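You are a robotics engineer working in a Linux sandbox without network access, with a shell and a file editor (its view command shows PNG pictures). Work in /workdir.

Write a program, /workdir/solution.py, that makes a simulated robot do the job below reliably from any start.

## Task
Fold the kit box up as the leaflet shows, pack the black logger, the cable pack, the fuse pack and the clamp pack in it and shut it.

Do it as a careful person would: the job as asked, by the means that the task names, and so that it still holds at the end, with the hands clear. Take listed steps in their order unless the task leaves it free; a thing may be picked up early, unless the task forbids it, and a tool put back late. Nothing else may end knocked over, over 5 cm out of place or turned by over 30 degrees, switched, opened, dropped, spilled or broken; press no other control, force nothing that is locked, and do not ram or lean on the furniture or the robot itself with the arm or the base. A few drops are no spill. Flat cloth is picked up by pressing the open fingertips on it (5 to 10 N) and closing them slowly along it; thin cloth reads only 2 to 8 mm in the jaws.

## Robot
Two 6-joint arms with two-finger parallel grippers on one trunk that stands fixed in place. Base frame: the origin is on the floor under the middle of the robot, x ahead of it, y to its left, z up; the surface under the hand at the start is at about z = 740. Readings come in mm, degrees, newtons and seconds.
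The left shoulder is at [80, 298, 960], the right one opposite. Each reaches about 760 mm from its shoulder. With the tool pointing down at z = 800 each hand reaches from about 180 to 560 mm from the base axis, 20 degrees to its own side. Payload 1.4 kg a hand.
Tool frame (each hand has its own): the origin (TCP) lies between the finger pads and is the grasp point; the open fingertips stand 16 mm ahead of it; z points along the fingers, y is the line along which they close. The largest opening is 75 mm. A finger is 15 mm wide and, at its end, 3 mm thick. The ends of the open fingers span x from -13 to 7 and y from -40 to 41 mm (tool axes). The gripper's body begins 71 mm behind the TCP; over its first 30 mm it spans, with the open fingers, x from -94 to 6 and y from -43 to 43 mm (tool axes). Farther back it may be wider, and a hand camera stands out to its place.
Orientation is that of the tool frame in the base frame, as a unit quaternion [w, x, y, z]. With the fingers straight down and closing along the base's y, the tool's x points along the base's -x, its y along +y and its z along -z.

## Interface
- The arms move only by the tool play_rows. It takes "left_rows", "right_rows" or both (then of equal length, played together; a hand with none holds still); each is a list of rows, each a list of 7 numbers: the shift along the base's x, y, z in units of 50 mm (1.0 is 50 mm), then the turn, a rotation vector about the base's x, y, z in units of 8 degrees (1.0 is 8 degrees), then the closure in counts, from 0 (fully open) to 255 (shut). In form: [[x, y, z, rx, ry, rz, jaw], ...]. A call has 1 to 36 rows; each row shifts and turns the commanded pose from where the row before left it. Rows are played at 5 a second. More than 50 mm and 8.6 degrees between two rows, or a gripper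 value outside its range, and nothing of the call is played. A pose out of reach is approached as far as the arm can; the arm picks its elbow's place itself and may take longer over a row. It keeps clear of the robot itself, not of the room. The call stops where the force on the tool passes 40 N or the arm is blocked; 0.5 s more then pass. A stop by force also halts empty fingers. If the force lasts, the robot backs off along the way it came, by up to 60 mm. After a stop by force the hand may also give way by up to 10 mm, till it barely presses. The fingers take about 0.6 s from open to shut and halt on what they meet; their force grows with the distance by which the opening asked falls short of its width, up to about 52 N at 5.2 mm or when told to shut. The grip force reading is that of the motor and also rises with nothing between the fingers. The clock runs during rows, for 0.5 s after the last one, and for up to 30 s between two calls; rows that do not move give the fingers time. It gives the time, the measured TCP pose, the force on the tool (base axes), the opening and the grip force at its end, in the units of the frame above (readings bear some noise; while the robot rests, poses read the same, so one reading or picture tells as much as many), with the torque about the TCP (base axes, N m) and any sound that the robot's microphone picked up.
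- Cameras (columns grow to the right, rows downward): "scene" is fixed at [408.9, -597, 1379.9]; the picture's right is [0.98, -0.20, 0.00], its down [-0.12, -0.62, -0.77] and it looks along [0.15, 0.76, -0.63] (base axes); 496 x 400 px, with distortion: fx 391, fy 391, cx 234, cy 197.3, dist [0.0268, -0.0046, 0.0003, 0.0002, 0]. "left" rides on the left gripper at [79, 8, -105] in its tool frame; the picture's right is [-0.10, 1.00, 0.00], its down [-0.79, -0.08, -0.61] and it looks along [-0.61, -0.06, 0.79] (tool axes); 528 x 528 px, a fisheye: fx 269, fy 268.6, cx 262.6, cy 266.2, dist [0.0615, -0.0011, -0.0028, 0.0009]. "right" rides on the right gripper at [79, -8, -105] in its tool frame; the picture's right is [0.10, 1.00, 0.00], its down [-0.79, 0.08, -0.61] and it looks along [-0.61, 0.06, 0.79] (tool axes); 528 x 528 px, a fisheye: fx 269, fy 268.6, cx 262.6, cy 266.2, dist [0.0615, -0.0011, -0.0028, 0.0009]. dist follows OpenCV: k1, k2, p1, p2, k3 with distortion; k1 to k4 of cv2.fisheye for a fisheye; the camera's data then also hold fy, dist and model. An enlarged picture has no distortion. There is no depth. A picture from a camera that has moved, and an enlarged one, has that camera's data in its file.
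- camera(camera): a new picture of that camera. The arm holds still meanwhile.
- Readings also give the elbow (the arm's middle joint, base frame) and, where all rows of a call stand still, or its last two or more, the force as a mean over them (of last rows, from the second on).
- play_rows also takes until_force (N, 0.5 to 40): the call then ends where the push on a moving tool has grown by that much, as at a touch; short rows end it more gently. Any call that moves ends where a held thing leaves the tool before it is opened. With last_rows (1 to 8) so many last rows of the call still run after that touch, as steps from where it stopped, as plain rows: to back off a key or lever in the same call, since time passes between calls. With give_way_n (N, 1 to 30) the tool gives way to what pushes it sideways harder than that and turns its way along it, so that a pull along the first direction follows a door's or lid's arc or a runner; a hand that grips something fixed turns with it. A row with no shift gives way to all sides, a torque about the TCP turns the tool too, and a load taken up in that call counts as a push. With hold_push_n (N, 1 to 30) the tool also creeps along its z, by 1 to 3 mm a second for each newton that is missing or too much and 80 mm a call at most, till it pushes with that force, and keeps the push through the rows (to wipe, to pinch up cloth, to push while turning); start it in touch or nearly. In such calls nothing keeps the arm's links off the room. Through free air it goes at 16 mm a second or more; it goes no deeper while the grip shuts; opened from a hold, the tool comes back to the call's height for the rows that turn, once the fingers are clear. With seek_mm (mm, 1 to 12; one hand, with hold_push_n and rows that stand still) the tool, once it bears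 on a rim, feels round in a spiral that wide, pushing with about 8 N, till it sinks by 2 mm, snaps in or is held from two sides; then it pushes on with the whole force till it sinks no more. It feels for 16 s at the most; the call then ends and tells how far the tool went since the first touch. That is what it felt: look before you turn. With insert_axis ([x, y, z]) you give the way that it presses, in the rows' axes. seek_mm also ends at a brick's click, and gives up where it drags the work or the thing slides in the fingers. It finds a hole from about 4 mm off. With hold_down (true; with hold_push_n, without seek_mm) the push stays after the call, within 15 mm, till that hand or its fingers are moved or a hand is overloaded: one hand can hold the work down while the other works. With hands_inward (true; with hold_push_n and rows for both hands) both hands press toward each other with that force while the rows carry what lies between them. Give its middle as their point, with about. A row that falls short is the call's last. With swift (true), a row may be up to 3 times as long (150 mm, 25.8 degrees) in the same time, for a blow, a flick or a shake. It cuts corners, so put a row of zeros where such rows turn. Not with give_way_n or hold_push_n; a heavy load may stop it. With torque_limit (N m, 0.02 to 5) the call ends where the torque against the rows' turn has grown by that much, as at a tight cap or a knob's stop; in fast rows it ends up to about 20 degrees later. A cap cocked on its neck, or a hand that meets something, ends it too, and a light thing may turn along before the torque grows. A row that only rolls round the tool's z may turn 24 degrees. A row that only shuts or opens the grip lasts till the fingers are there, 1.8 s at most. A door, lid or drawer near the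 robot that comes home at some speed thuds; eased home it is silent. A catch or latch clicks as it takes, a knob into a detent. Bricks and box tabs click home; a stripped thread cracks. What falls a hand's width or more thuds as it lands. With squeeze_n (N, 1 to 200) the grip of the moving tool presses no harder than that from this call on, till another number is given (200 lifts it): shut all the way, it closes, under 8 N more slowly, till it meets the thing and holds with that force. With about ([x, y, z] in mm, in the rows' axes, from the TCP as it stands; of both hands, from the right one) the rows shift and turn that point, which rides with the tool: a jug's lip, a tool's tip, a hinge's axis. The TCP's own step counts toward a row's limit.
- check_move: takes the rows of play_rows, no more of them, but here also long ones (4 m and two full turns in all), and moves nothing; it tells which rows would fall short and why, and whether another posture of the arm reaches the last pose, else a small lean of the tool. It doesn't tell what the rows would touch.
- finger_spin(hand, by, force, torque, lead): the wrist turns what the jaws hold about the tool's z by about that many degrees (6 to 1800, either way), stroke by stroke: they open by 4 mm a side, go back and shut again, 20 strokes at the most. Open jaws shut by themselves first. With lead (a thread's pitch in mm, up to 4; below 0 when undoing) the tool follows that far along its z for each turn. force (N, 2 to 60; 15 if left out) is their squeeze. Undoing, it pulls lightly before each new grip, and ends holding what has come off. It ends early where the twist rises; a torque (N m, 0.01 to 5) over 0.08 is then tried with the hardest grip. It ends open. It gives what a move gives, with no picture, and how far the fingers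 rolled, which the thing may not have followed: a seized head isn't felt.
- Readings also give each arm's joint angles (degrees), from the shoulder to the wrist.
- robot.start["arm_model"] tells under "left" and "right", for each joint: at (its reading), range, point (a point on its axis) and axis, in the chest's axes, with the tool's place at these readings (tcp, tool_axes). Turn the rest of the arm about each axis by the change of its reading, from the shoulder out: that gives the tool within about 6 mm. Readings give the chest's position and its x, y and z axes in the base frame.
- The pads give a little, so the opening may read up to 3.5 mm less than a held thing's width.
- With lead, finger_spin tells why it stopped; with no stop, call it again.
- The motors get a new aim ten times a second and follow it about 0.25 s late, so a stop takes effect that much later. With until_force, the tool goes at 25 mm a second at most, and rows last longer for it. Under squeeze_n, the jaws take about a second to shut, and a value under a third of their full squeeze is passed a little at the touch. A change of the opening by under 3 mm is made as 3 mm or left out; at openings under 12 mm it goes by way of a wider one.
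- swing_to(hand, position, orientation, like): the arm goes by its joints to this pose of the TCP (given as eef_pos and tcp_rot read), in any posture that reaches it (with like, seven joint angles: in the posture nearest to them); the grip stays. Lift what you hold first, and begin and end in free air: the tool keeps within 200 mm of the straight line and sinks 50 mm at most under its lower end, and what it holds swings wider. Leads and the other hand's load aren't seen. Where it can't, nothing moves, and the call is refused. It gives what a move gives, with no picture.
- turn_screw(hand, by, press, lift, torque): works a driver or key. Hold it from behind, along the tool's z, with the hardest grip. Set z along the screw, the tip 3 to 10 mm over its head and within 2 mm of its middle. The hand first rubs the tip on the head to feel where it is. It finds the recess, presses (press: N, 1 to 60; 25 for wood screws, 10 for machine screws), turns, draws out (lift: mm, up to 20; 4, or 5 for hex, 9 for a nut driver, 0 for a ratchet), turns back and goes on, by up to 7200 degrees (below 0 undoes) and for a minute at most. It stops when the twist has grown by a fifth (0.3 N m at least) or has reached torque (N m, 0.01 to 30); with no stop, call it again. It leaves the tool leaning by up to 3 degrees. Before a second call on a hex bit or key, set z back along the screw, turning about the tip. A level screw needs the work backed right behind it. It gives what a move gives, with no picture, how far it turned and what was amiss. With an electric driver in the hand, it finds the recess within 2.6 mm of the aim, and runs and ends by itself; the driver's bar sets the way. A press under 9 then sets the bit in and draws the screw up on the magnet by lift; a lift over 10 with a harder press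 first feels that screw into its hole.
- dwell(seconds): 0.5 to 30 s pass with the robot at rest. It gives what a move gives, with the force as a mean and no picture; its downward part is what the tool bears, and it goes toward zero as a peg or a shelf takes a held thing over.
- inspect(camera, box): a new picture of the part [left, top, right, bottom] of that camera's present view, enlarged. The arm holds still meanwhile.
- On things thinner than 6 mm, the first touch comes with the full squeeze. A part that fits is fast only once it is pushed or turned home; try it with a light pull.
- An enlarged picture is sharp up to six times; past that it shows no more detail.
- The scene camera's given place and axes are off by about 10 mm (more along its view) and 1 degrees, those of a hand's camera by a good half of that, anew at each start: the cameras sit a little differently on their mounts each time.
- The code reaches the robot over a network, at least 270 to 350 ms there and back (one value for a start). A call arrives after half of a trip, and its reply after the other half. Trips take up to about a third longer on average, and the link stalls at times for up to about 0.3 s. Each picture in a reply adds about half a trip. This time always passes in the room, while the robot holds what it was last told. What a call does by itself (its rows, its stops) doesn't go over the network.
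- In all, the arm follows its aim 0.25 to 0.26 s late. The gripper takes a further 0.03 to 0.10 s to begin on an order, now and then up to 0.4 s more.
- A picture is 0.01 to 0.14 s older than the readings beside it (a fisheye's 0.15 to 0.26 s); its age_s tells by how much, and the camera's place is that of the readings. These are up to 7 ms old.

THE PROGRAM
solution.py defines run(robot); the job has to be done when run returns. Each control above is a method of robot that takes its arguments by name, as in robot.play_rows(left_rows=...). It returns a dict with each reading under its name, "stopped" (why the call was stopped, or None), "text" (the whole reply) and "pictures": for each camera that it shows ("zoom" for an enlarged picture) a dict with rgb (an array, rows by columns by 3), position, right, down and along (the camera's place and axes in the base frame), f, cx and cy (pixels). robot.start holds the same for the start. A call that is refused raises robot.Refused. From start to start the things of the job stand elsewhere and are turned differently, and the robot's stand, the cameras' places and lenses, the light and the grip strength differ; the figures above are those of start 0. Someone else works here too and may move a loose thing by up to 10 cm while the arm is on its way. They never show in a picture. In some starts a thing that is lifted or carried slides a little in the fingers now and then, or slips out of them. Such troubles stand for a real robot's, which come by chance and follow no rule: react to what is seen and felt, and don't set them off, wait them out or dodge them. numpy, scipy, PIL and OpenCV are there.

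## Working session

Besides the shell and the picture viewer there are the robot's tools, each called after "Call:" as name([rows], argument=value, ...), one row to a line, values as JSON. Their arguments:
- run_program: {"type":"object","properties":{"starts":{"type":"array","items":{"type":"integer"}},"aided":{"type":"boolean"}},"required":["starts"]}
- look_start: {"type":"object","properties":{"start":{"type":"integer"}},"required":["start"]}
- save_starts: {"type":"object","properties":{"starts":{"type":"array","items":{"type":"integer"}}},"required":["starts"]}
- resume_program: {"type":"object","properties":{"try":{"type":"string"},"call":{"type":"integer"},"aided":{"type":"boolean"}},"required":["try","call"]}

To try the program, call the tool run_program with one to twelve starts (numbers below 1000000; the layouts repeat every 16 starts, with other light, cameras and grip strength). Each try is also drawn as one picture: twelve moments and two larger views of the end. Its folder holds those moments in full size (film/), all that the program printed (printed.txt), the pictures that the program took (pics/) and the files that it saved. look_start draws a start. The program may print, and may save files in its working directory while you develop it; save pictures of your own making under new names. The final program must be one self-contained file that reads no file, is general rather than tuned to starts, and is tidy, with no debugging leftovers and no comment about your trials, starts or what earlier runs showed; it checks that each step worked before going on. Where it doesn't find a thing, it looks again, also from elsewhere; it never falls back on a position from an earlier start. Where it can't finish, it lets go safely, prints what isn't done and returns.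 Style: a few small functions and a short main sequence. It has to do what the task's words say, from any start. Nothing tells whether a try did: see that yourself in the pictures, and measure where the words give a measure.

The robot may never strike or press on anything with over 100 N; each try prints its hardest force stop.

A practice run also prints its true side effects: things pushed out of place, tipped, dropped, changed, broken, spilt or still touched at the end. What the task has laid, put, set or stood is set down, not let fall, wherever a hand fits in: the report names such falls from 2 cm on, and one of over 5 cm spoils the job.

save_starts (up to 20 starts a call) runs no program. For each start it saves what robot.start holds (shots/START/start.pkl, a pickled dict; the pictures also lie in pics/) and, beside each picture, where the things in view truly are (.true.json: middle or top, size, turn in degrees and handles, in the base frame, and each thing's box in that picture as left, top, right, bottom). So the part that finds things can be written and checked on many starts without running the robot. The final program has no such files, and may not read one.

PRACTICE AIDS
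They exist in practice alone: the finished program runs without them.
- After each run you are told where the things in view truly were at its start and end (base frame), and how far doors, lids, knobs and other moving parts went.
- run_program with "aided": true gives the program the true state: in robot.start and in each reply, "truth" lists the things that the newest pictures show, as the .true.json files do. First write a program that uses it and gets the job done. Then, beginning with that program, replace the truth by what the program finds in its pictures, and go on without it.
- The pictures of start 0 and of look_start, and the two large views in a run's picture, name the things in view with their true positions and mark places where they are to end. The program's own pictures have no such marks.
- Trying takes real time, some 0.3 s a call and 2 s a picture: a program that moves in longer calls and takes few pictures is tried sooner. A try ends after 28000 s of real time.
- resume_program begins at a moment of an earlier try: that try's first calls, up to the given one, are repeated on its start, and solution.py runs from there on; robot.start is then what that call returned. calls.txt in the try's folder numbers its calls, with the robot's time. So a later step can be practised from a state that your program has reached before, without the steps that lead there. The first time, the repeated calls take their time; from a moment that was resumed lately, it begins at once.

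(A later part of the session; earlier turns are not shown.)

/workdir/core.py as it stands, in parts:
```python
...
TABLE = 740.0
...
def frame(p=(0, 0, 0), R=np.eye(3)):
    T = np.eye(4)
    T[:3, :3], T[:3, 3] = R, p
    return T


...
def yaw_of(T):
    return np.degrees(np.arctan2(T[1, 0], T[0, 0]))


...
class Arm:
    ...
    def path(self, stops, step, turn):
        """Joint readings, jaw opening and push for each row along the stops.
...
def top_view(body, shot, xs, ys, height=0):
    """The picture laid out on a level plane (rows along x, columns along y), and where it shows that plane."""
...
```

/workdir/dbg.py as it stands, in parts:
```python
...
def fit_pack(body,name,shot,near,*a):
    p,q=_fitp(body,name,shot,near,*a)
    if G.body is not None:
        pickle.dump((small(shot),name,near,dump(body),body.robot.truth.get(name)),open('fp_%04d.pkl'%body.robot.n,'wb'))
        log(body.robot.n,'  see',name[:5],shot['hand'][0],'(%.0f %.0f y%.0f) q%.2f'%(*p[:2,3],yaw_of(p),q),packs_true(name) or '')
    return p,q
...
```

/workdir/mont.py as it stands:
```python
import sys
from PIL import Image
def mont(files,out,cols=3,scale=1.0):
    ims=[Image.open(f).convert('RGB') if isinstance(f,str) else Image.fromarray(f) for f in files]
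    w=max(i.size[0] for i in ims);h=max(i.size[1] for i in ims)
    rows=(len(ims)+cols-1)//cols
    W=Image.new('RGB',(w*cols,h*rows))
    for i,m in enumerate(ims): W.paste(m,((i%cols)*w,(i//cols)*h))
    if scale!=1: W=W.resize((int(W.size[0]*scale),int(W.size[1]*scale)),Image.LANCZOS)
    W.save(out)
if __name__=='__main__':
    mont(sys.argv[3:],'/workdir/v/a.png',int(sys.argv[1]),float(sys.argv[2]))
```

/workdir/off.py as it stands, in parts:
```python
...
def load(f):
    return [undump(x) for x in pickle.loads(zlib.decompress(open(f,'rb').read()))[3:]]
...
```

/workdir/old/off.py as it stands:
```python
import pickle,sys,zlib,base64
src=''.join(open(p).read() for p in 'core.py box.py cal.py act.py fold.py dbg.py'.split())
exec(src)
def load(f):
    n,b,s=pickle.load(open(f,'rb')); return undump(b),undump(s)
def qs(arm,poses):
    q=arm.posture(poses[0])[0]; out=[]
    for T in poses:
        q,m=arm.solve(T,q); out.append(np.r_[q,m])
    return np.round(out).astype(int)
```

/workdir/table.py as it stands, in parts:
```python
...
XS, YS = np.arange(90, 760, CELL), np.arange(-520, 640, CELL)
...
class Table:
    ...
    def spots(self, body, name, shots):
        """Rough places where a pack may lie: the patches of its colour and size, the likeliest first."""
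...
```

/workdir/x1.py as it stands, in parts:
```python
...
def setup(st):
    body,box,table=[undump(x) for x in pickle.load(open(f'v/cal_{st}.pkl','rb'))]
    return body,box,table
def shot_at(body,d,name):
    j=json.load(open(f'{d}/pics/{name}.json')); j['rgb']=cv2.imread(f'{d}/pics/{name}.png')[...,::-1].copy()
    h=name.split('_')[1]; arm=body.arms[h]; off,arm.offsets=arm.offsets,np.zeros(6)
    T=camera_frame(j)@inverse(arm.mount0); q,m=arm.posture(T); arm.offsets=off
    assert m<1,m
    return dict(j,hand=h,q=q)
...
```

View /workdir/v/a.png

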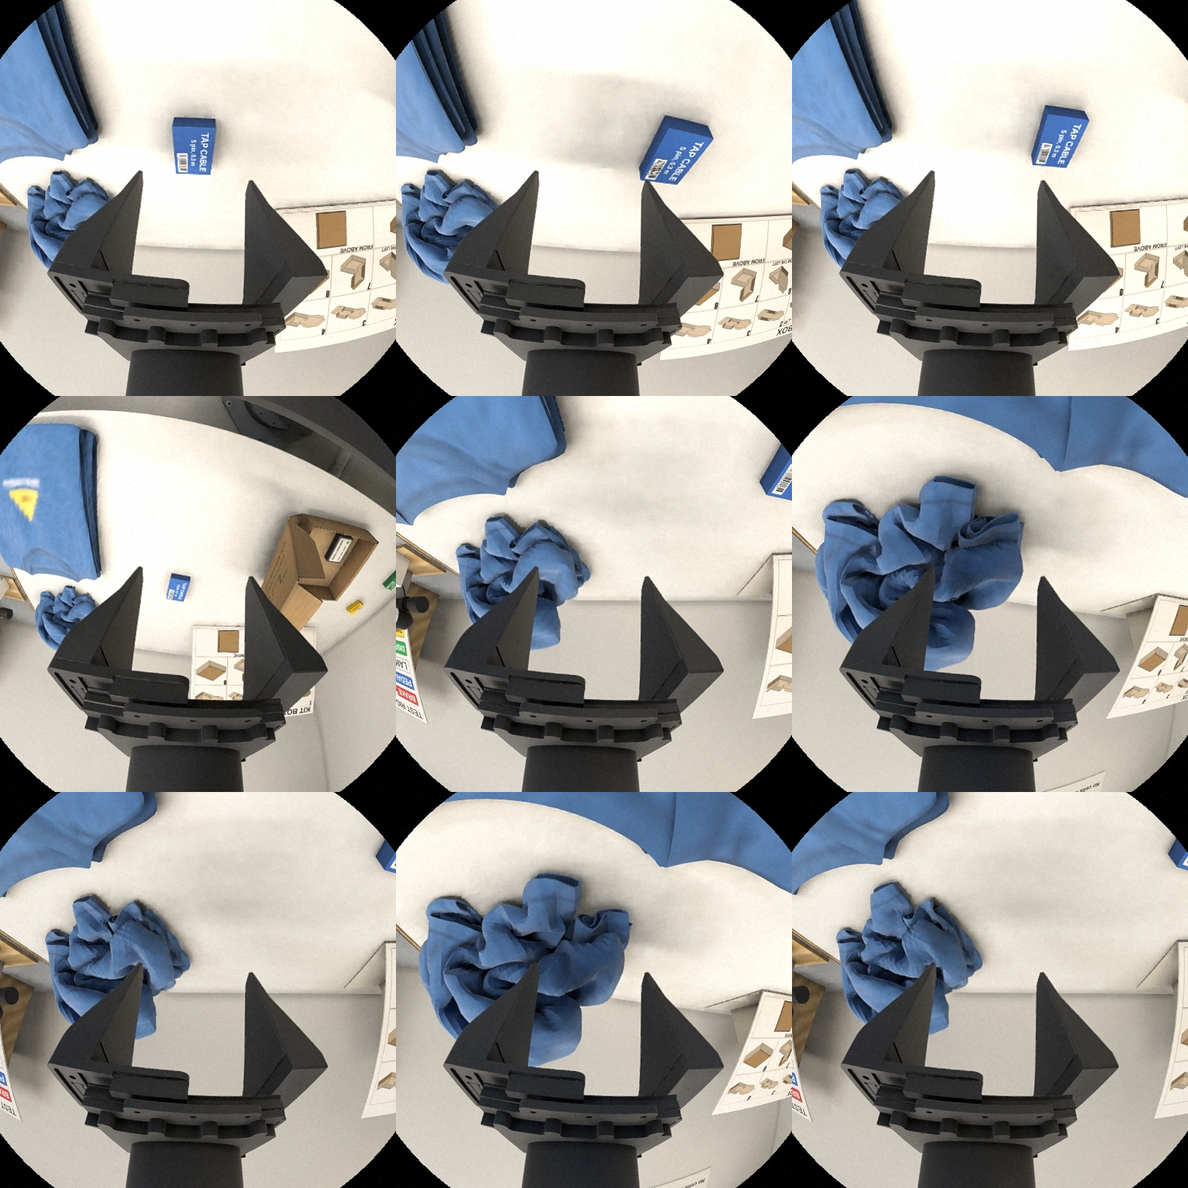

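```bash
cd /workdir && cat table.py && cat x1.py && cat x2.py
```

```text
# ---------------------------------------------------------------- the table and the packs

CELL = 3
XS, YS = np.arange(90, 760, CELL), np.arange(-520, 640, CELL)
SIZES = {"fuse pack": vec(50, 35, 17), "clamp pack": vec(60, 40, 18),
         "cable pack": vec(75, 45, 18), "black logger": vec(70, 40, 18)}
CORNERS = np.array([(x, y, z) for z in (0, 1) for x, y in ((-0.5, -0.5), (0.5, -0.5), (0.5, 0.5), (-0.5, 0.5))])


def block(length, width):
    return np.ones((int(length / CELL) | 1, int(width / CELL) | 1), "u1")


def cover(*shapes):
    """The cells of the table's map that lie under these sets of points."""
    mask = np.zeros((len(XS), len(YS)), "u1")
    for points in shapes:
        cells = (np.reshape(points, (-1, 3))[:, 1::-1] - [YS[0], XS[0]]) / CELL
        cv2.fillConvexPoly(mask, cv2.convexHull(np.round(cells).astype("i4")), 1)
    return mask


def distances(point):
    return np.hypot(XS[:, None] - point[0], YS - point[1])


def closed(image, size):
    return cv2.morphologyEx(image, cv2.MORPH_CLOSE, np.ones((size | 1,) * 2, "u1"))


def colour_shares(rgb):
    return rgb / (rgb.sum(-1, keepdims=True) + 0.1)


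def tint(name, rgb, cell):
    """How surely each cell of a top view has this pack's colour, from 0 to 1."""
    shade, shares = rgb.max(-1) / (closed(rgb.max(-1), 36 // cell) + 0.01), colour_shares(rgb)
    red, green, blue = np.moveaxis(shares, -1, 0)
    grey = 0.1 - np.ptp(shares, axis=-1)
    margin = {"fuse pack": np.minimum(green - blue - 0.165, red - green + 0.05),
              "clamp pack": np.minimum(green - red - 0.08, green - blue - 0.02),
              "cable pack": np.minimum(blue - red - 0.12, blue - green - 0.04),
              "black logger": np.minimum(0.15 - shade / 4, grey), "grey": grey}[name]
    return closed(np.clip(0.5 + margin / 0.08, 0, 1), 8 // cell)


class Table:
    """A map of the table: its near edge, how far to the left it surely goes, what else lies on it, and the packs."""

    def __init__(self, body, shots):
        views = [top_view(body, shot, XS, YS) for shot in shots]
        stack = np.ma.array([rgb for rgb, _ in views], mask=[np.dstack([~seen] * 3) for _, seen in views])
        rgb = np.ma.median(stack, 0).filled(0).astype("f4")
        light = np.ma.array(rgb.mean(2), mask=(card_votes(rgb) > 0) | (abs(YS - 60) > 350))
        profile = np.ma.median(light, 1).filled(1)
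        self.edge = XS[3 + np.argmax((profile[6:] - profile[:-6]) * (XS[3:-3] < 420))]
        coloured = (rgb[..., 2] > 1.25 * rgb[..., 0]) | (rgb.max(2) < 0.3)
        large = cv2.morphologyEx(cv2.dilate(coloured.astype("u1"), block(9, 9)), cv2.MORPH_OPEN, block(105, 105))
        reach = np.min([distances(arm.points[0]) for arm in body.arms.values()], 0)
        self.free = (cv2.dilate(large, block(15, 15)) == 0) & (XS > self.edge + 3)[:, None] & (reach < 680)
        self.packs = {name: self.spots(body, name, shots)[0] for name in SIZES}
        self.side = max(480, *(pose[1, 3] + 75 for pose in self.packs.values()))

    def spots(self, body, name, shots):
        """Rough places where a pack may lie: the patches of its colour and size, the likeliest first."""
        views = [top_view(body, shot, XS, YS, 9) for shot in shots]
        colour = sum(tint(name, rgb, CELL) * seen for rgb, seen in views) / (sum(seen for _, seen in views) + 0.01)
        colour = (colour * self.free).astype("f4")
        score = cv2.GaussianBlur(colour, (0, 0), 18 / CELL) - 1.5 * cv2.GaussianBlur(colour, (0, 0), 50 / CELL)
        peaks = np.argwhere((score == cv2.dilate(score, block(120, 120))) & (score >= 0.6 * score.max()))
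        return [frame((XS[i], YS[j], TABLE)) for i, j in sorted(peaks, key=lambda peak: -score[tuple(peak)])[:3]]


def corners(name, pose):
    return apply(pose, CORNERS * SIZES[name])


def fit_pack(body, name, shot, near, reach=45):
    """Frame of the pack that lies near this one, and how well the picture bears it out (1 at best).

    The logger shows by its dark rim on the table, but by its grey top against card."""
    span, top = np.arange(-reach - 60, reach + 61), near[2, 3] + SIZES[name][2]
    rgb, seen = top_view(body, shot, near[0, 3] + span, near[1, 3] + span, top - TABLE)
    coloured = np.mean(np.ptp(colour_shares(rgb[reach:-reach, reach:-reach]), axis=-1) > 0.13) > 0.38
    cue = "grey" if name == "black logger" and coloured else name
    votes, eye = ((2 * tint(cue, rgb, 1) - 1) * seen).astype("f4"), body.eye(shot)[:3, 3]

    def template(pose):
        def drawn(points):
            points = eye + (points - eye) * (top - eye[2]) / (points[:, 2:] - eye[2]) - pose[:3, 3]
            outline = cv2.convexHull(np.round((points[:, 1::-1] + 60) * 8).astype("i4"))
            return cv2.fillConvexPoly(np.zeros((121, 121), "f4"), outline, 1, shift=3)

        shape = drawn(corners(name, pose)[4 * (cue == "grey"):])
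        label = drawn(apply(pose, CORNERS[4:] * (SIZES[name] - [7, 7, 0]))) * (cue == "black logger")
        return 2 * shape - cv2.dilate(shape, np.ones((11, 11), "u1")) - label

    def match(pose):
        shape = template(pose)
        score = cv2.matchTemplate(votes, shape, cv2.TM_CCORR)
        i, j = np.unravel_index(score.argmax(), score.shape)
        return score[i, j], score[i, j] / abs(shape).sum(), frame(near[:3, 3] + (i - reach, j - reach, 0), pose[:3, :3])

    pose = near
    for turns in (range(-90, 90, 6), range(-6, 7)):
        _, quality, pose = max((match(pose @ frame(R=rot(Z * a))) for a in turns), key=lambda m: m[0])
    return pose, quality
import json
from off import *
np.set_printoptions(precision=1,suppress=True)
def setup(st):
    body,box,table=[undump(x) for x in pickle.load(open(f'v/cal_{st}.pkl','rb'))]
    return body,box,table
def shot_at(body,d,name):
    j=json.load(open(f'{d}/pics/{name}.json')); j['rgb']=cv2.imread(f'{d}/pics/{name}.png')[...,::-1].copy()
    h=name.split('_')[1]; arm=body.arms[h]; off,arm.offsets=arm.offsets,np.zeros(6)
    T=camera_frame(j)@inverse(arm.mount0); q,m=arm.posture(T); arm.offsets=off
    assert m<1,m
    return dict(j,hand=h,q=q)
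def folded(x,y,yaw,**k):
    b=Box(on_table(x,y,yaw))
    b.angles.update(dict.fromkeys(("front","top","inner",*product(("side","front ear","back ear","wing"),(NEAR,FAR))),90)); b.angles.update(back=40,lid=45,flap=78); b.angles.update(k)
    return b
# rebuild the calibration of a final-build try from its pictures
import sys,json,glob,re
from off import *
d,st=sys.argv[1],sys.argv[2]
start=pickle.load(open(f'shots/{st}/start.pkl','rb'))
files=[f for f in sorted(glob.glob(d+'/pics/*.json')) if '/000_' not in f and 'true' not in f]
def shot_of(f):
    j=json.load(open(f)); j['rgb']=cv2.imread(f[:-5]+'.png')[...,::-1].copy(); return j
def q_of(arm,j,q0):
    off,arm.offsets=arm.offsets,np.zeros(6)
    q,m=arm.solve(camera_frame(j)@inverse(arm.mount0),q0); arm.offsets=off
    return q,m
class Fake:
    Refused=RuntimeError
    def __init__(s): s.start=start; s.i=0; s.r=dict(start,stopped=None,text='')
    def swing_to(s,**k): return s.r
    def play_rows(s,**k):
        f=files[s.i]; h='left' if 'left' in f else 'right'; arm=body.arms[h]
        q,m=q_of(arm,shot_of(f),arm.aim)
        if h+'_rows' in k and len(k)==1: s.r=dict(s.r,**{h+'_joint angles':list(np.insert(q,2,0))})
        return s.r
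    def camera(s,camera):
        f=files[s.i]; s.i+=1; assert camera in f
        return {'pictures':{camera:shot_of(f)}}
body=Body(Fake())
for a in body.arms.values(): a.mount0=a.mount
box,table=survey(body)
print([a.offsets for a in body.arms.values()],box.pose[:3,3],yaw_of(box.pose))
pickle.dump((dump(body),dump(box),dump(table)),open(f'v/cal_{st}.pkl','wb'))
```

Call:
save_starts(starts=[2000,2002,2003,2005,2007,2008,2009,2010,2011,2012,2013,2015])

```text
shots/2000: start.pkl, pics/000_scene.true.json, pics/000_right.true.json, pics/000_left.true.json
shots/2002: start.pkl, pics/000_scene.true.json, pics/000_right.true.json, pics/000_left.true.json
shots/2003: start.pkl, pics/000_scene.true.json, pics/000_right.true.json, pics/000_left.true.json
shots/2005: start.pkl, pics/000_scene.true.json, pics/000_right.true.json, pics/000_left.true.json
shots/2007: start.pkl, pics/000_scene.true.json, pics/000_right.true.json, pics/000_left.true.json
shots/2008: start.pkl, pics/000_scene.true.json, pics/000_right.true.json, pics/000_left.true.json
shots/2009: start.pkl, pics/000_scene.true.json, pics/000_right.true.json, pics/000_left.true.json
shots/2010: start.pkl, pics/000_scene.true.json, pics/000_right.true.json, pics/000_left.true.json
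shots/2011: start.pkl, pics/000_scene.true.json, pics/000_right.true.json, pics/000_left.true.json
shots/2012: start.pkl, pics/000_scene.true.json, pics/000_right.true.json, pics/000_left.true.json
shots/2013: start.pkl, pics/000_scene.true.json, pics/000_right.true.json, pics/000_left.true.json
shots/2015: start.pkl, pics/000_scene.true.json, pics/000_right.true.json, pics/000_left.true.json
```

```bash
cd /workdir && cat mk.py off.py && nproc && (for s in 2000 2002 2003 2005 2007 2008 2009 2010 2011 2012 2013 2015; do (OMP_NUM_THREADS=1 timeout 250 python3 x2.py runs/125_start$s $s > v/x2_$s.txt 2>&1 &) ; done; sleep 1; echo started) && grep -n "def survey" -A45 cal.py act.py table.py | head -90; grep -n "def top_view" -A22 *.py | grep -v "^solution" | head -40
```

```text
"""mk.py final | mk.py LAST [exp.py] [ck files...]"""
import sys,base64,zlib,pickle,os
s=''.join(open(p).read() for p in 'core.py box.py cal.py table.py act.py fold.py pack.py main.py'.split())
if sys.argv[1]!='final':
    s+=open('dbg.py').read()+'LAST=%r\n'%sys.argv[1]
    for a in sys.argv[2:]:
        if a.endswith('.py'): s+=open(a).read()
    s+='\nSTATES=%r\n'%[base64.b64encode(open(a,'rb').read()).decode() for a in sys.argv[2:] if a.endswith('.pkz')]
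open('solution.py','w').write(s); compile(s,'s','exec')
import pickle,sys,zlib,base64,os
src=''.join(open(p).read() for p in 'core.py box.py cal.py table.py act.py fold.py pack.py main.py dbg.py'.split() if os.path.exists(p))
exec(src)
def load0(f):
    n,b,s=pickle.load(open(f,'rb')); return undump(b),undump(s)
def load(f):
    return [undump(x) for x in pickle.loads(zlib.decompress(open(f,'rb').read()))[3:]]
def big(s): return dict(s,rgb=cv2.imdecode(s['png'],1))
def qs(arm,poses):
    q=arm.posture(poses[0])[0]; out=[]
    for T in poses:
        q,m=arm.solve(T,q); out.append(np.r_[q,m])
    return np.round(out).astype(int)
def truth0(st):
    import json,glob
    tr={}
    for f in glob.glob(f'shots/{st}/**/*.true.json',recursive=True):
        d=json.load(open(f)); d=d if isinstance(d,list) else d.get('things',d)
        for t in d: tr[t['name']]=t
    return tr
2
started
cal.py:83:def survey(body):
cal.py-84-    """Look at the table from many sides, find the blank and the packs, and calibrate both arms on the blank."""
cal.py-85-    shots = [dict(body.robot.start["pictures"][h], hand=h, q=body.arms[h].q) for h in HANDS]
cal.py-86-    for hand in HANDS:
cal.py-87-        body.resync(hand)
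cal.py-88-    body.move({h: [Stop(parked(h), OPEN)] for h in HANDS})
cal.py-89-    for hand in HANDS:
cal.py-90-        shots += tour(body, hand)
cal.py-91-        gripper = brightest([s for s in shots if s["hand"] == hand]) < 0.42
cal.py-92-        body.arms[hand].blind = cv2.dilate(gripper.astype("u1"), np.ones((9, 9), "u1"))
cal.py-93-    box = find_blank(body, shots)
cal.py-94-    for shot in shots:
cal.py-95-        eye = body.eye(shot)
cal.py-96-        found, shot["count"], _, shot["spread"] = fit_edges([(shot, eye)], box, (), [30] * 3 + [6] * 3, (30, 18, 10, 5, 3))
cal.py-97-        shot["seen"] = inverse(found.pose) @ eye
cal.py-98-    if sum(shot["count"] > 60 for shot in shots) < 8:
cal.py-99-        raise Trouble("the flat box was not found")
cal.py-100-    box.pose = calibrate(body, shots, box.pose)
cal.py-101-    return box, Table(body, shots)
core.py:391:def top_view(body, shot, xs, ys, height=0):
core.py-392-    """The picture laid out on a level plane (rows along x, columns along y), and where it shows that plane."""
core.py-393-    P = np.stack([*np.meshgrid(xs, ys, indexing="ij"), np.full((len(xs), len(ys)), TABLE + height)], -1)
core.py-394-    xy = project(shot, apply(inverse(body.eye(shot)), P)).astype("f4")
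core.py-395-    hidden = cv2.remap(body.arms[shot["hand"]].blind, xy, None, cv2.INTER_NEAREST)
core.py-396-    return cv2.remap(balanced(shot), xy, None, cv2.INTER_LINEAR), in_lens(shot, xy) & (hidden == 0)
core.py-397-
core.py-398-
--
```

```bash
cd /workdir && awk 'NR>=480 && NR<=540' runs/125_start2003/calls.txt | cut -c1-170; cat shots/2003/pics/000_scene.true.json | python3 -c "
import json,sys
d=json.load(sys.stdin)
print(type(d))
for t in (d if isinstance(d,list) else d.get('things',d)): print(str(t)[:230])
"
```

```text
480 1334.5 s play_rows
481 1337.1 s play_rows
482 1340.0 s play_rows
483 1347.2 s play_rows
484 1348.5 s play_rows
485 1353.3 s play_rows
486 1356.5 s play_rows
487 1357.0 s camera
488 1359.2 s play_rows
489 1359.5 s camera
490 1363.6 s play_rows
491 1367.3 s play_rows
492 1367.7 s camera
493 1369.1 s check_move
494 1373.7 s check_move
495 1376.9 s play_rows
496 1377.2 s camera
497 1380.0 s play_rows
498 1381.3 s play_rows
499 1382.5 s play_rows
500 1383.7 s swing_to
501 1384.8 s swing_to
502 1386.3 s play_rows
503 1390.4 s play_rows
504 1393.5 s play_rows
505 1393.8 s camera
506 1396.0 s play_rows
507 1396.3 s camera
508 1400.4 s play_rows
509 1404.7 s play_rows
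510 1405.1 s camera
511 1406.5 s check_move
512 1411.1 s check_move
513 1414.0 s play_rows
514 1414.4 s camera
515 1416.4 s play_rows
516 1419.2 s play_rows
517 1421.7 s play_rows
518 1424.3 s play_rows
519 1427.3 s play_rows
520 1428.5 s play_rows
521 1433.6 s play_rows
522 1436.7 s play_rows
523 1437.1 s camera
524 1439.4 s play_rows
525 1439.7 s camera
526 1443.6 s play_rows
527 1447.9 s play_rows
528 1448.2 s camera
529 1449.6 s check_move
530 1452.1 s play_rows
531 1452.5 s camera
532 1455.4 s play_rows
533 1456.7 s play_rows
534 1461.2 s play_rows
535 1464.2 s play_rows
536 1464.6 s camera
537 1466.8 s play_rows
538 1467.2 s camera
539 1471.0 s play_rows
540 1474.7 s play_rows
<class 'dict'>
{'name': 'kit box', 'centre': [416.0, 49.0, 741.0], 'size': [183.0, 173.0, 3.0], 'yaw': 132.0, 'tilt': 0, 'foot_top_z': [740.0, 743.0], 'box': [170, 165, 246, 213]}
{'name': 'black logger', 'centre': [327.0, -356.0, 749.0], 'size': [70.0, 40.0, 18.0], 'yaw': 165.0, 'tilt': 0, 'foot_top_z': [740.0, 758.0], 'box': [202, 279, 229, 294]}
{'name': 'kit box inside', 'top': [415.0, 48.0, 743.0], 'size': [156.0, 136.0], 'yaw': 132.0}
{'name': 'cable pack', 'centre': [573.0, -333.0, 749.0], 'size': [75.0, 45.0, 18.0], 'yaw': 0.0, 'tilt': 0, 'foot_top_z': [740.0, 758.0], 'box': [282, 250, 313, 271]}
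{'name': 'fuse pack', 'centre': [496.0, 299.0, 748.0], 'size': [50.0, 35.0, 17.0], 'yaw': 165.0, 'tilt': 0, 'foot_top_z': [740.0, 757.0], 'box': [215, 132, 219, 142]}
{'name': 'clamp pack', 'centre': [359.0, 284.0, 749.0], 'size': [60.0, 40.0, 18.0], 'yaw': 56.0, 'tilt': 0, 'foot_top_z': [740.0, 758.0], 'box': [167, 140, 174, 153]}
{'name': 'kit box right side', 'centre': [338.0, 136.0, 741.0], 'moves': 'turns', 'axis': [0.74, 0.67, 0.0], 'pivot': [355.0, 117.0, 741.0], 'now': 0.0, 'shut_open': [90.0, 0.0], 'box': [159, 166, 183, 191]}
{'name': 'kit box right back ear', 'centre': [256.0, 61.0, 741.0], 'handles': [[244.0, 44.0, 741.0]], 'moves': 'turns', 'axis': [-0.67, 0.74, 0.0], 'pivot': [276.0, 80.0, 741.0], 'now': 0.0, 'shut_open': [90.0, 0.0], 'box': [151, 
{'name': 'kit box left lid wing', 'centre': [323.0, -177.0, 741.0], 'handles': [[324.0, -195.0, 741.0]], 'moves': 'turns', 'axis': [-0.74, -0.67, 0.0], 'pivot': [313.0, -161.0, 741.0], 'now': 0.0, 'shut_open': [90.0, 0.0], 'box': 
{'name': 'kit box back wall', 'centre': [334.0, -25.0, 741.0], 'moves': 'turns', 'axis': [-0.67, 0.74, 0.0], 'pivot': [352.0, -9.0, 741.0], 'now': -0.0, 'shut_open': [90.0, 0.0], 'box': [161, 192, 218, 223]}
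{'name': 'kit box lid', 'centre': [255.0, -96.0, 741.0], 'moves': 'turns', 'axis': [-0.67, 0.74, 0.0], 'pivot': [315.0, -41.0, 741.0], 'now': -0.0, 'shut_open': [90.0, 0.0], 'box': [139, 201, 208, 257]}
{'name': 'kit box right front ear', 'centre': [422.0, 211.0, 741.0], 'handles': [[442.0, 223.0, 741.0]], 'moves': 'turns', 'axis': [0.67, -0.74, 0.0], 'pivot': [400.0, 192.0, 741.0], 'now': -0.0, 'shut_open': [90.0, 0.0]}
{'name': 'kit box lid flap', 'centre': [179.0, -164.0, 741.0], 'handles': [[170.0, -173.0, 741.0]], 'moves': 'turns', 'axis': [-0.67, 0.74, 0.0], 'pivot': [194.0, -151.0, 741.0], 'now': 0.0, 'shut_open': [90.0, 0.0], 'box': [143, 
{'name': 'kit box left back ear', 'centre': [412.0, -111.0, 741.0], 'handles': [[389.0, -118.0, 741.0]], 'moves': 'turns', 'axis': [-0.67, 0.74, 0.0], 'pivot': [433.0, -93.0, 741.0], 'now': 0.0, 'shut_open': [90.0, 0.0], 'box': [2
{'name': 'kit box front wall', 'centre': [499.0, 124.0, 741.0], 'moves': 'turns', 'axis': [0.67, -0.74, 0.0], 'pivot': [480.0, 107.0, 741.0], 'now': -0.0, 'shut_open': [90.0, 0.0], 'box': [204, 159, 254, 181]}
{'name': 'kit box right lid wing', 'centre': [181.0, -20.0, 741.0], 'handles': [[164.0, -17.0, 741.0]], 'moves': 'turns', 'axis': [0.74, 0.67, 0.0], 'pivot': [197.0, -32.0, 741.0], 'now': 0.0, 'shut_open': [90.0, 0.0], 'box': [136
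```

```bash
cd /workdir; pkill -f "x2.py runs/125_start20(00|02|05|07|08|09|10|11|12|13|15)"; sleep 8; cat v/x2_2003.txt; ls -la v/cal_*; ps aux | grep x2.py | grep -v grep | wc -l; ls runs | tail -60 | tr '\n' ' '
```

```text
-rw-r--r-- 1 agent agent 649144 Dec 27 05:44 v/cal_1013.pkl
-rw-r--r-- 1 agent agent 649144 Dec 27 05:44 v/cal_1016.pkl
2
104_start3 104_start4 104_start5 104_start6 104_start7 104_start8 104_start9 105_start9 106_start9 107_start9 108_start16 108_start18 108_start20 108_start21 108_start23 108_start24 108_start25 108_start27 108_start28 108_start29 108_start30 108_start31 109_start29 110_start29 111_start1005 111_start1006 111_start1007 111_start1008 111_start1009 111_start1010 111_start1011 111_start1012 111_start1013 111_start1014 111_start1015 111_start1016 113_start1013 114_start1013 115_start1013 116_start1013 117_start1013 118_start1013 119_start1013 120_start1013 121_start1013 122_start1013 123_start1013 124_start1013 125_start2000 125_start2002 125_start2003 125_start2005 125_start2007 125_start2008 125_start2009 125_start2010 125_start2011 125_start2012 125_start2013 125_start2015 
```

```bash
cd /workdir && sleep 5; cat v/x2_2003.txt; ls -la v/cal_*; cat > x9.py <<'E'
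from x1 import *
import time,glob
body,box,table=setup(2003)
d='runs/125_start2003'
print({n:p[:3,3] for n,p in table.packs.items()},table.edge,table.side)
print([os.path.basename(f) for f in sorted(glob.glob(d+'/pics/*.png'))][-52:-25])
near=frame((573,-333,TABLE))
for n in ('489_right','492_right','502_right'):
    s=shot_at(body,d,n)
    for reach in (45,115):
        t=time.time(); p,q=fit_pack(body,'cable pack',s,near,reach); print(n,reach,p[:3,3],yaw_of(p),round(q,2),round(time.time()-t,2))
shots=[shot_at(body,d,os.path.basename(f)[:-4]) for f in sorted(glob.glob(d+'/pics/50[3-8]_*.png'))]
sp=table.spots(body,'cable pack',shots); print([p[:3,3] for p in sp])
for n in ('509_right','513_right','531_right','535_right','550_right'):
    s=shot_at(body,d,n)
    p,q=fit_pack(body,'cable pack',s,sp[0]); print(n,p[:3,3],yaw_of(p),round(q,2))
views=[top_view(body,s,XS,YS,9) for s in shots]
ims=[(np.clip(rgb*seen[...,None],0,1)*255).astype('u1') for rgb,seen in views]+[np.dstack([table.free*255]*3).astype('u1')]
from mont import mont
mont(ims,'v/a.png',2,1.4)
E
python3 x9.py
```

```text
[array([ 0.3, -0.4,  0.2, -1.8,  0.9,  1.9]), array([-1.3,  0. ,  0.1, -0.4, -1.2,  0.5])] [421.6  47.5 739.6] -48.51636182472224
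-rw-r--r-- 1 agent agent 649144 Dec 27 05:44 v/cal_1013.pkl
-rw-r--r-- 1 agent agent 649144 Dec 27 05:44 v/cal_1016.pkl
-rw-r--r-- 1 agent agent 649128 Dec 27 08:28 v/cal_2003.pkl
{'fuse pack': array([504., 293., 740.]), 'clamp pack': array([363., 281., 740.]), 'cable pack': array([ 567., -340.,  740.]), 'black logger': array([ 324., -343.,  740.])} 219 480
['378_left.png', '392_left.png', '394_left.png', '411_left.png', '413_left.png', '427_left.png', '429_left.png', '449_left.png', '451_left.png', '463_left.png', '465_left.png', '468_right.png', '471_right.png', '476_right.png', '480_right.png', '483_left.png', '485_left.png', '489_right.png', '492_right.png', '497_left.png', '499_left.png', '502_right.png', '505_left.png', '507_right.png', '509_right.png', '513_right.png', '526_left.png']
489_right 45 [ 573. -342.  740.] -2.0 0.73 0.15
489_right 115 [ 573. -342.  740.] -2.0 0.73 0.15
492_right 45 [ 538. -288.  740.] 83.0 0.1 0.13
492_right 115 [ 556. -264.  740.] 1.0000000000000007 0.73 0.16
502_right 45 [ 533. -288.  740.] 74.0 0.1 0.12
502_right 115 [ 555. -266.  740.] -3.0000000000000004 0.72 0.16
[array([ 675., -520.,  740.]), array([ 546., -262.,  740.])]
509_right [ 696. -517.  740.] 13.0 0.66
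513_right [ 685. -531.  740.] -68.0 0.63
531_right [ 695. -514.  740.] 15.000000000000002 0.63
535_right [ 682. -530.  740.] -73.0 0.63
550_right [ 656. -538.  740.] 48.00000000000001 0.61
```

View /workdir/v/a.png

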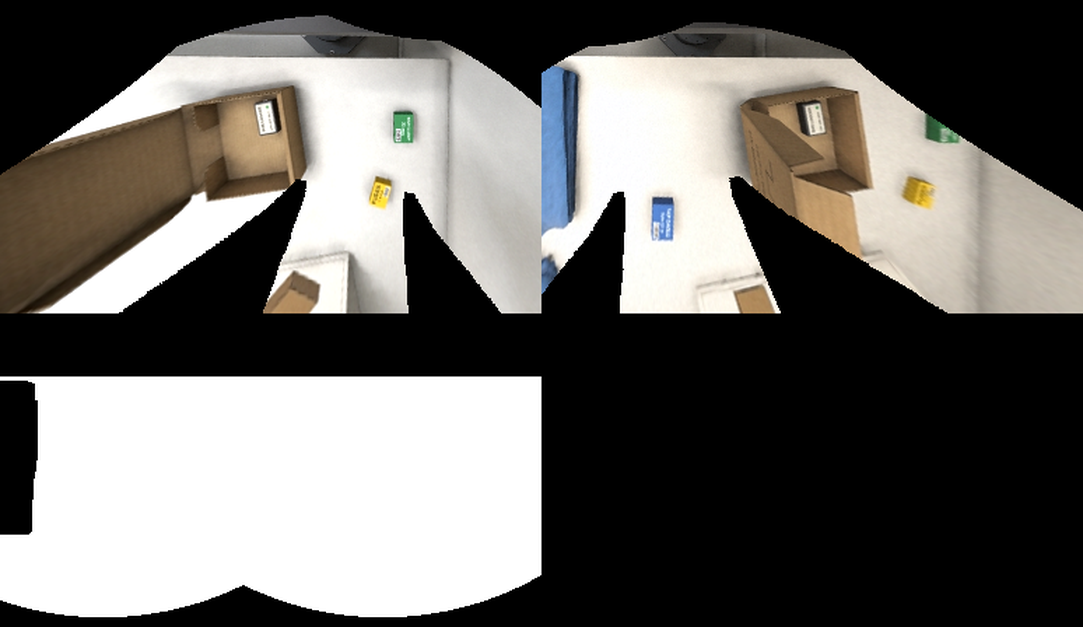

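```bash
cd /workdir && (for s in 2000 2002 2005 2007 2008 2009 2010 2011 2012 2013 2015; do echo $s; done | OMP_NUM_THREADS=1 xargs -P 2 -I{} sh -c 'timeout 100 python3 x2.py runs/125_start{} {} > v/x2_{}.txt 2>&1'); tail -qn1 v/x2_20*.txt | cut -c1-200
```

```text
[array([ 0. , -0.1,  0.2,  2.6,  1.1, -1.5]), array([ 0.6, -0. ,  0.2,  1.5,  1.3,  0. ])] [514.1 173.6 741.1] 7.172066771667388
[array([ 0.5, -0.4,  0.2, -1. ,  0.5, -0.1]), array([-2. , -0.1,  0.5,  0.8, -1.3,  5. ])] [437.9  89.  739.8] 18.611360834920934
[array([ 0.3, -0.4,  0.2, -1.8,  0.9,  1.9]), array([-1.3,  0. ,  0.1, -0.4, -1.2,  0.5])] [421.6  47.5 739.6] -48.51636182472224
[array([-1.9,  0.1, -0.1,  1.4, -0.4, -2.6]), array([ 1.6, -0.1, -0.1, -1.5,  1.6,  3.1])] [397.7 230.5 739.6] 22.322248232860247
[array([ 2.7, -0.3, -0.5, -2.3, -2.4, -1.5]), array([-3.2,  0.3,  0.5,  4.9,  1.6, -2.1])] [419.6  72.  740.2] -35.1514308806887
[array([-0.1, -0.4,  0.1, -1.2,  0.4,  0.1]), array([-0.4, -0.2, -0.1, -0.8, -0.1, -0.4])] [463.5 142.1 740.4] -6.378819787007049
[array([ 0.5, -0.1, -0.3, -1.8, -0.5, -1.5]), array([-0.5,  0.6, -0.8,  0.9,  1.5, -2.8])] [360.4 184.3 739.4] -7.478456538272019
[array([-2.1,  0. ,  0.6,  2.8, -1.1,  3.1]), array([-0.7,  0.2,  0.1,  1. , -2.9,  0.1])] [398.  167.7 739.5] -11.193170260205797
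[array([ 0.1, -0.8,  0.5, -2.6, -1.1,  1.6]), array([-0.2, -0.5,  0.3, -0.7,  2.4,  0.3])] [480.2  51.2 740. ] -9.817363156128884
[array([ 1.3, -0.4,  0.1, -1.5, -0.8, -1.9]), array([-0.9,  0.2, -0. ,  2.8,  2.9,  0.3])] [344.2 130.  740.2] 7.61512844758865
[array([ 0.1, -0.5,  0.5,  1.3,  2.9,  1.6]), array([ 0.7, -0.5,  0.2, -0.1, -0.1, -2.5])] [439.3 125.4 740.3] 7.479204211580626
[array([-0. , -0.1, -0.1, -0.7,  2.1, -1.3]), array([ 0.1,  0.1, -0.4, -1.1,  0.4,  1.9])] [449.5 178.2 739.7] -20.48630913363702
```

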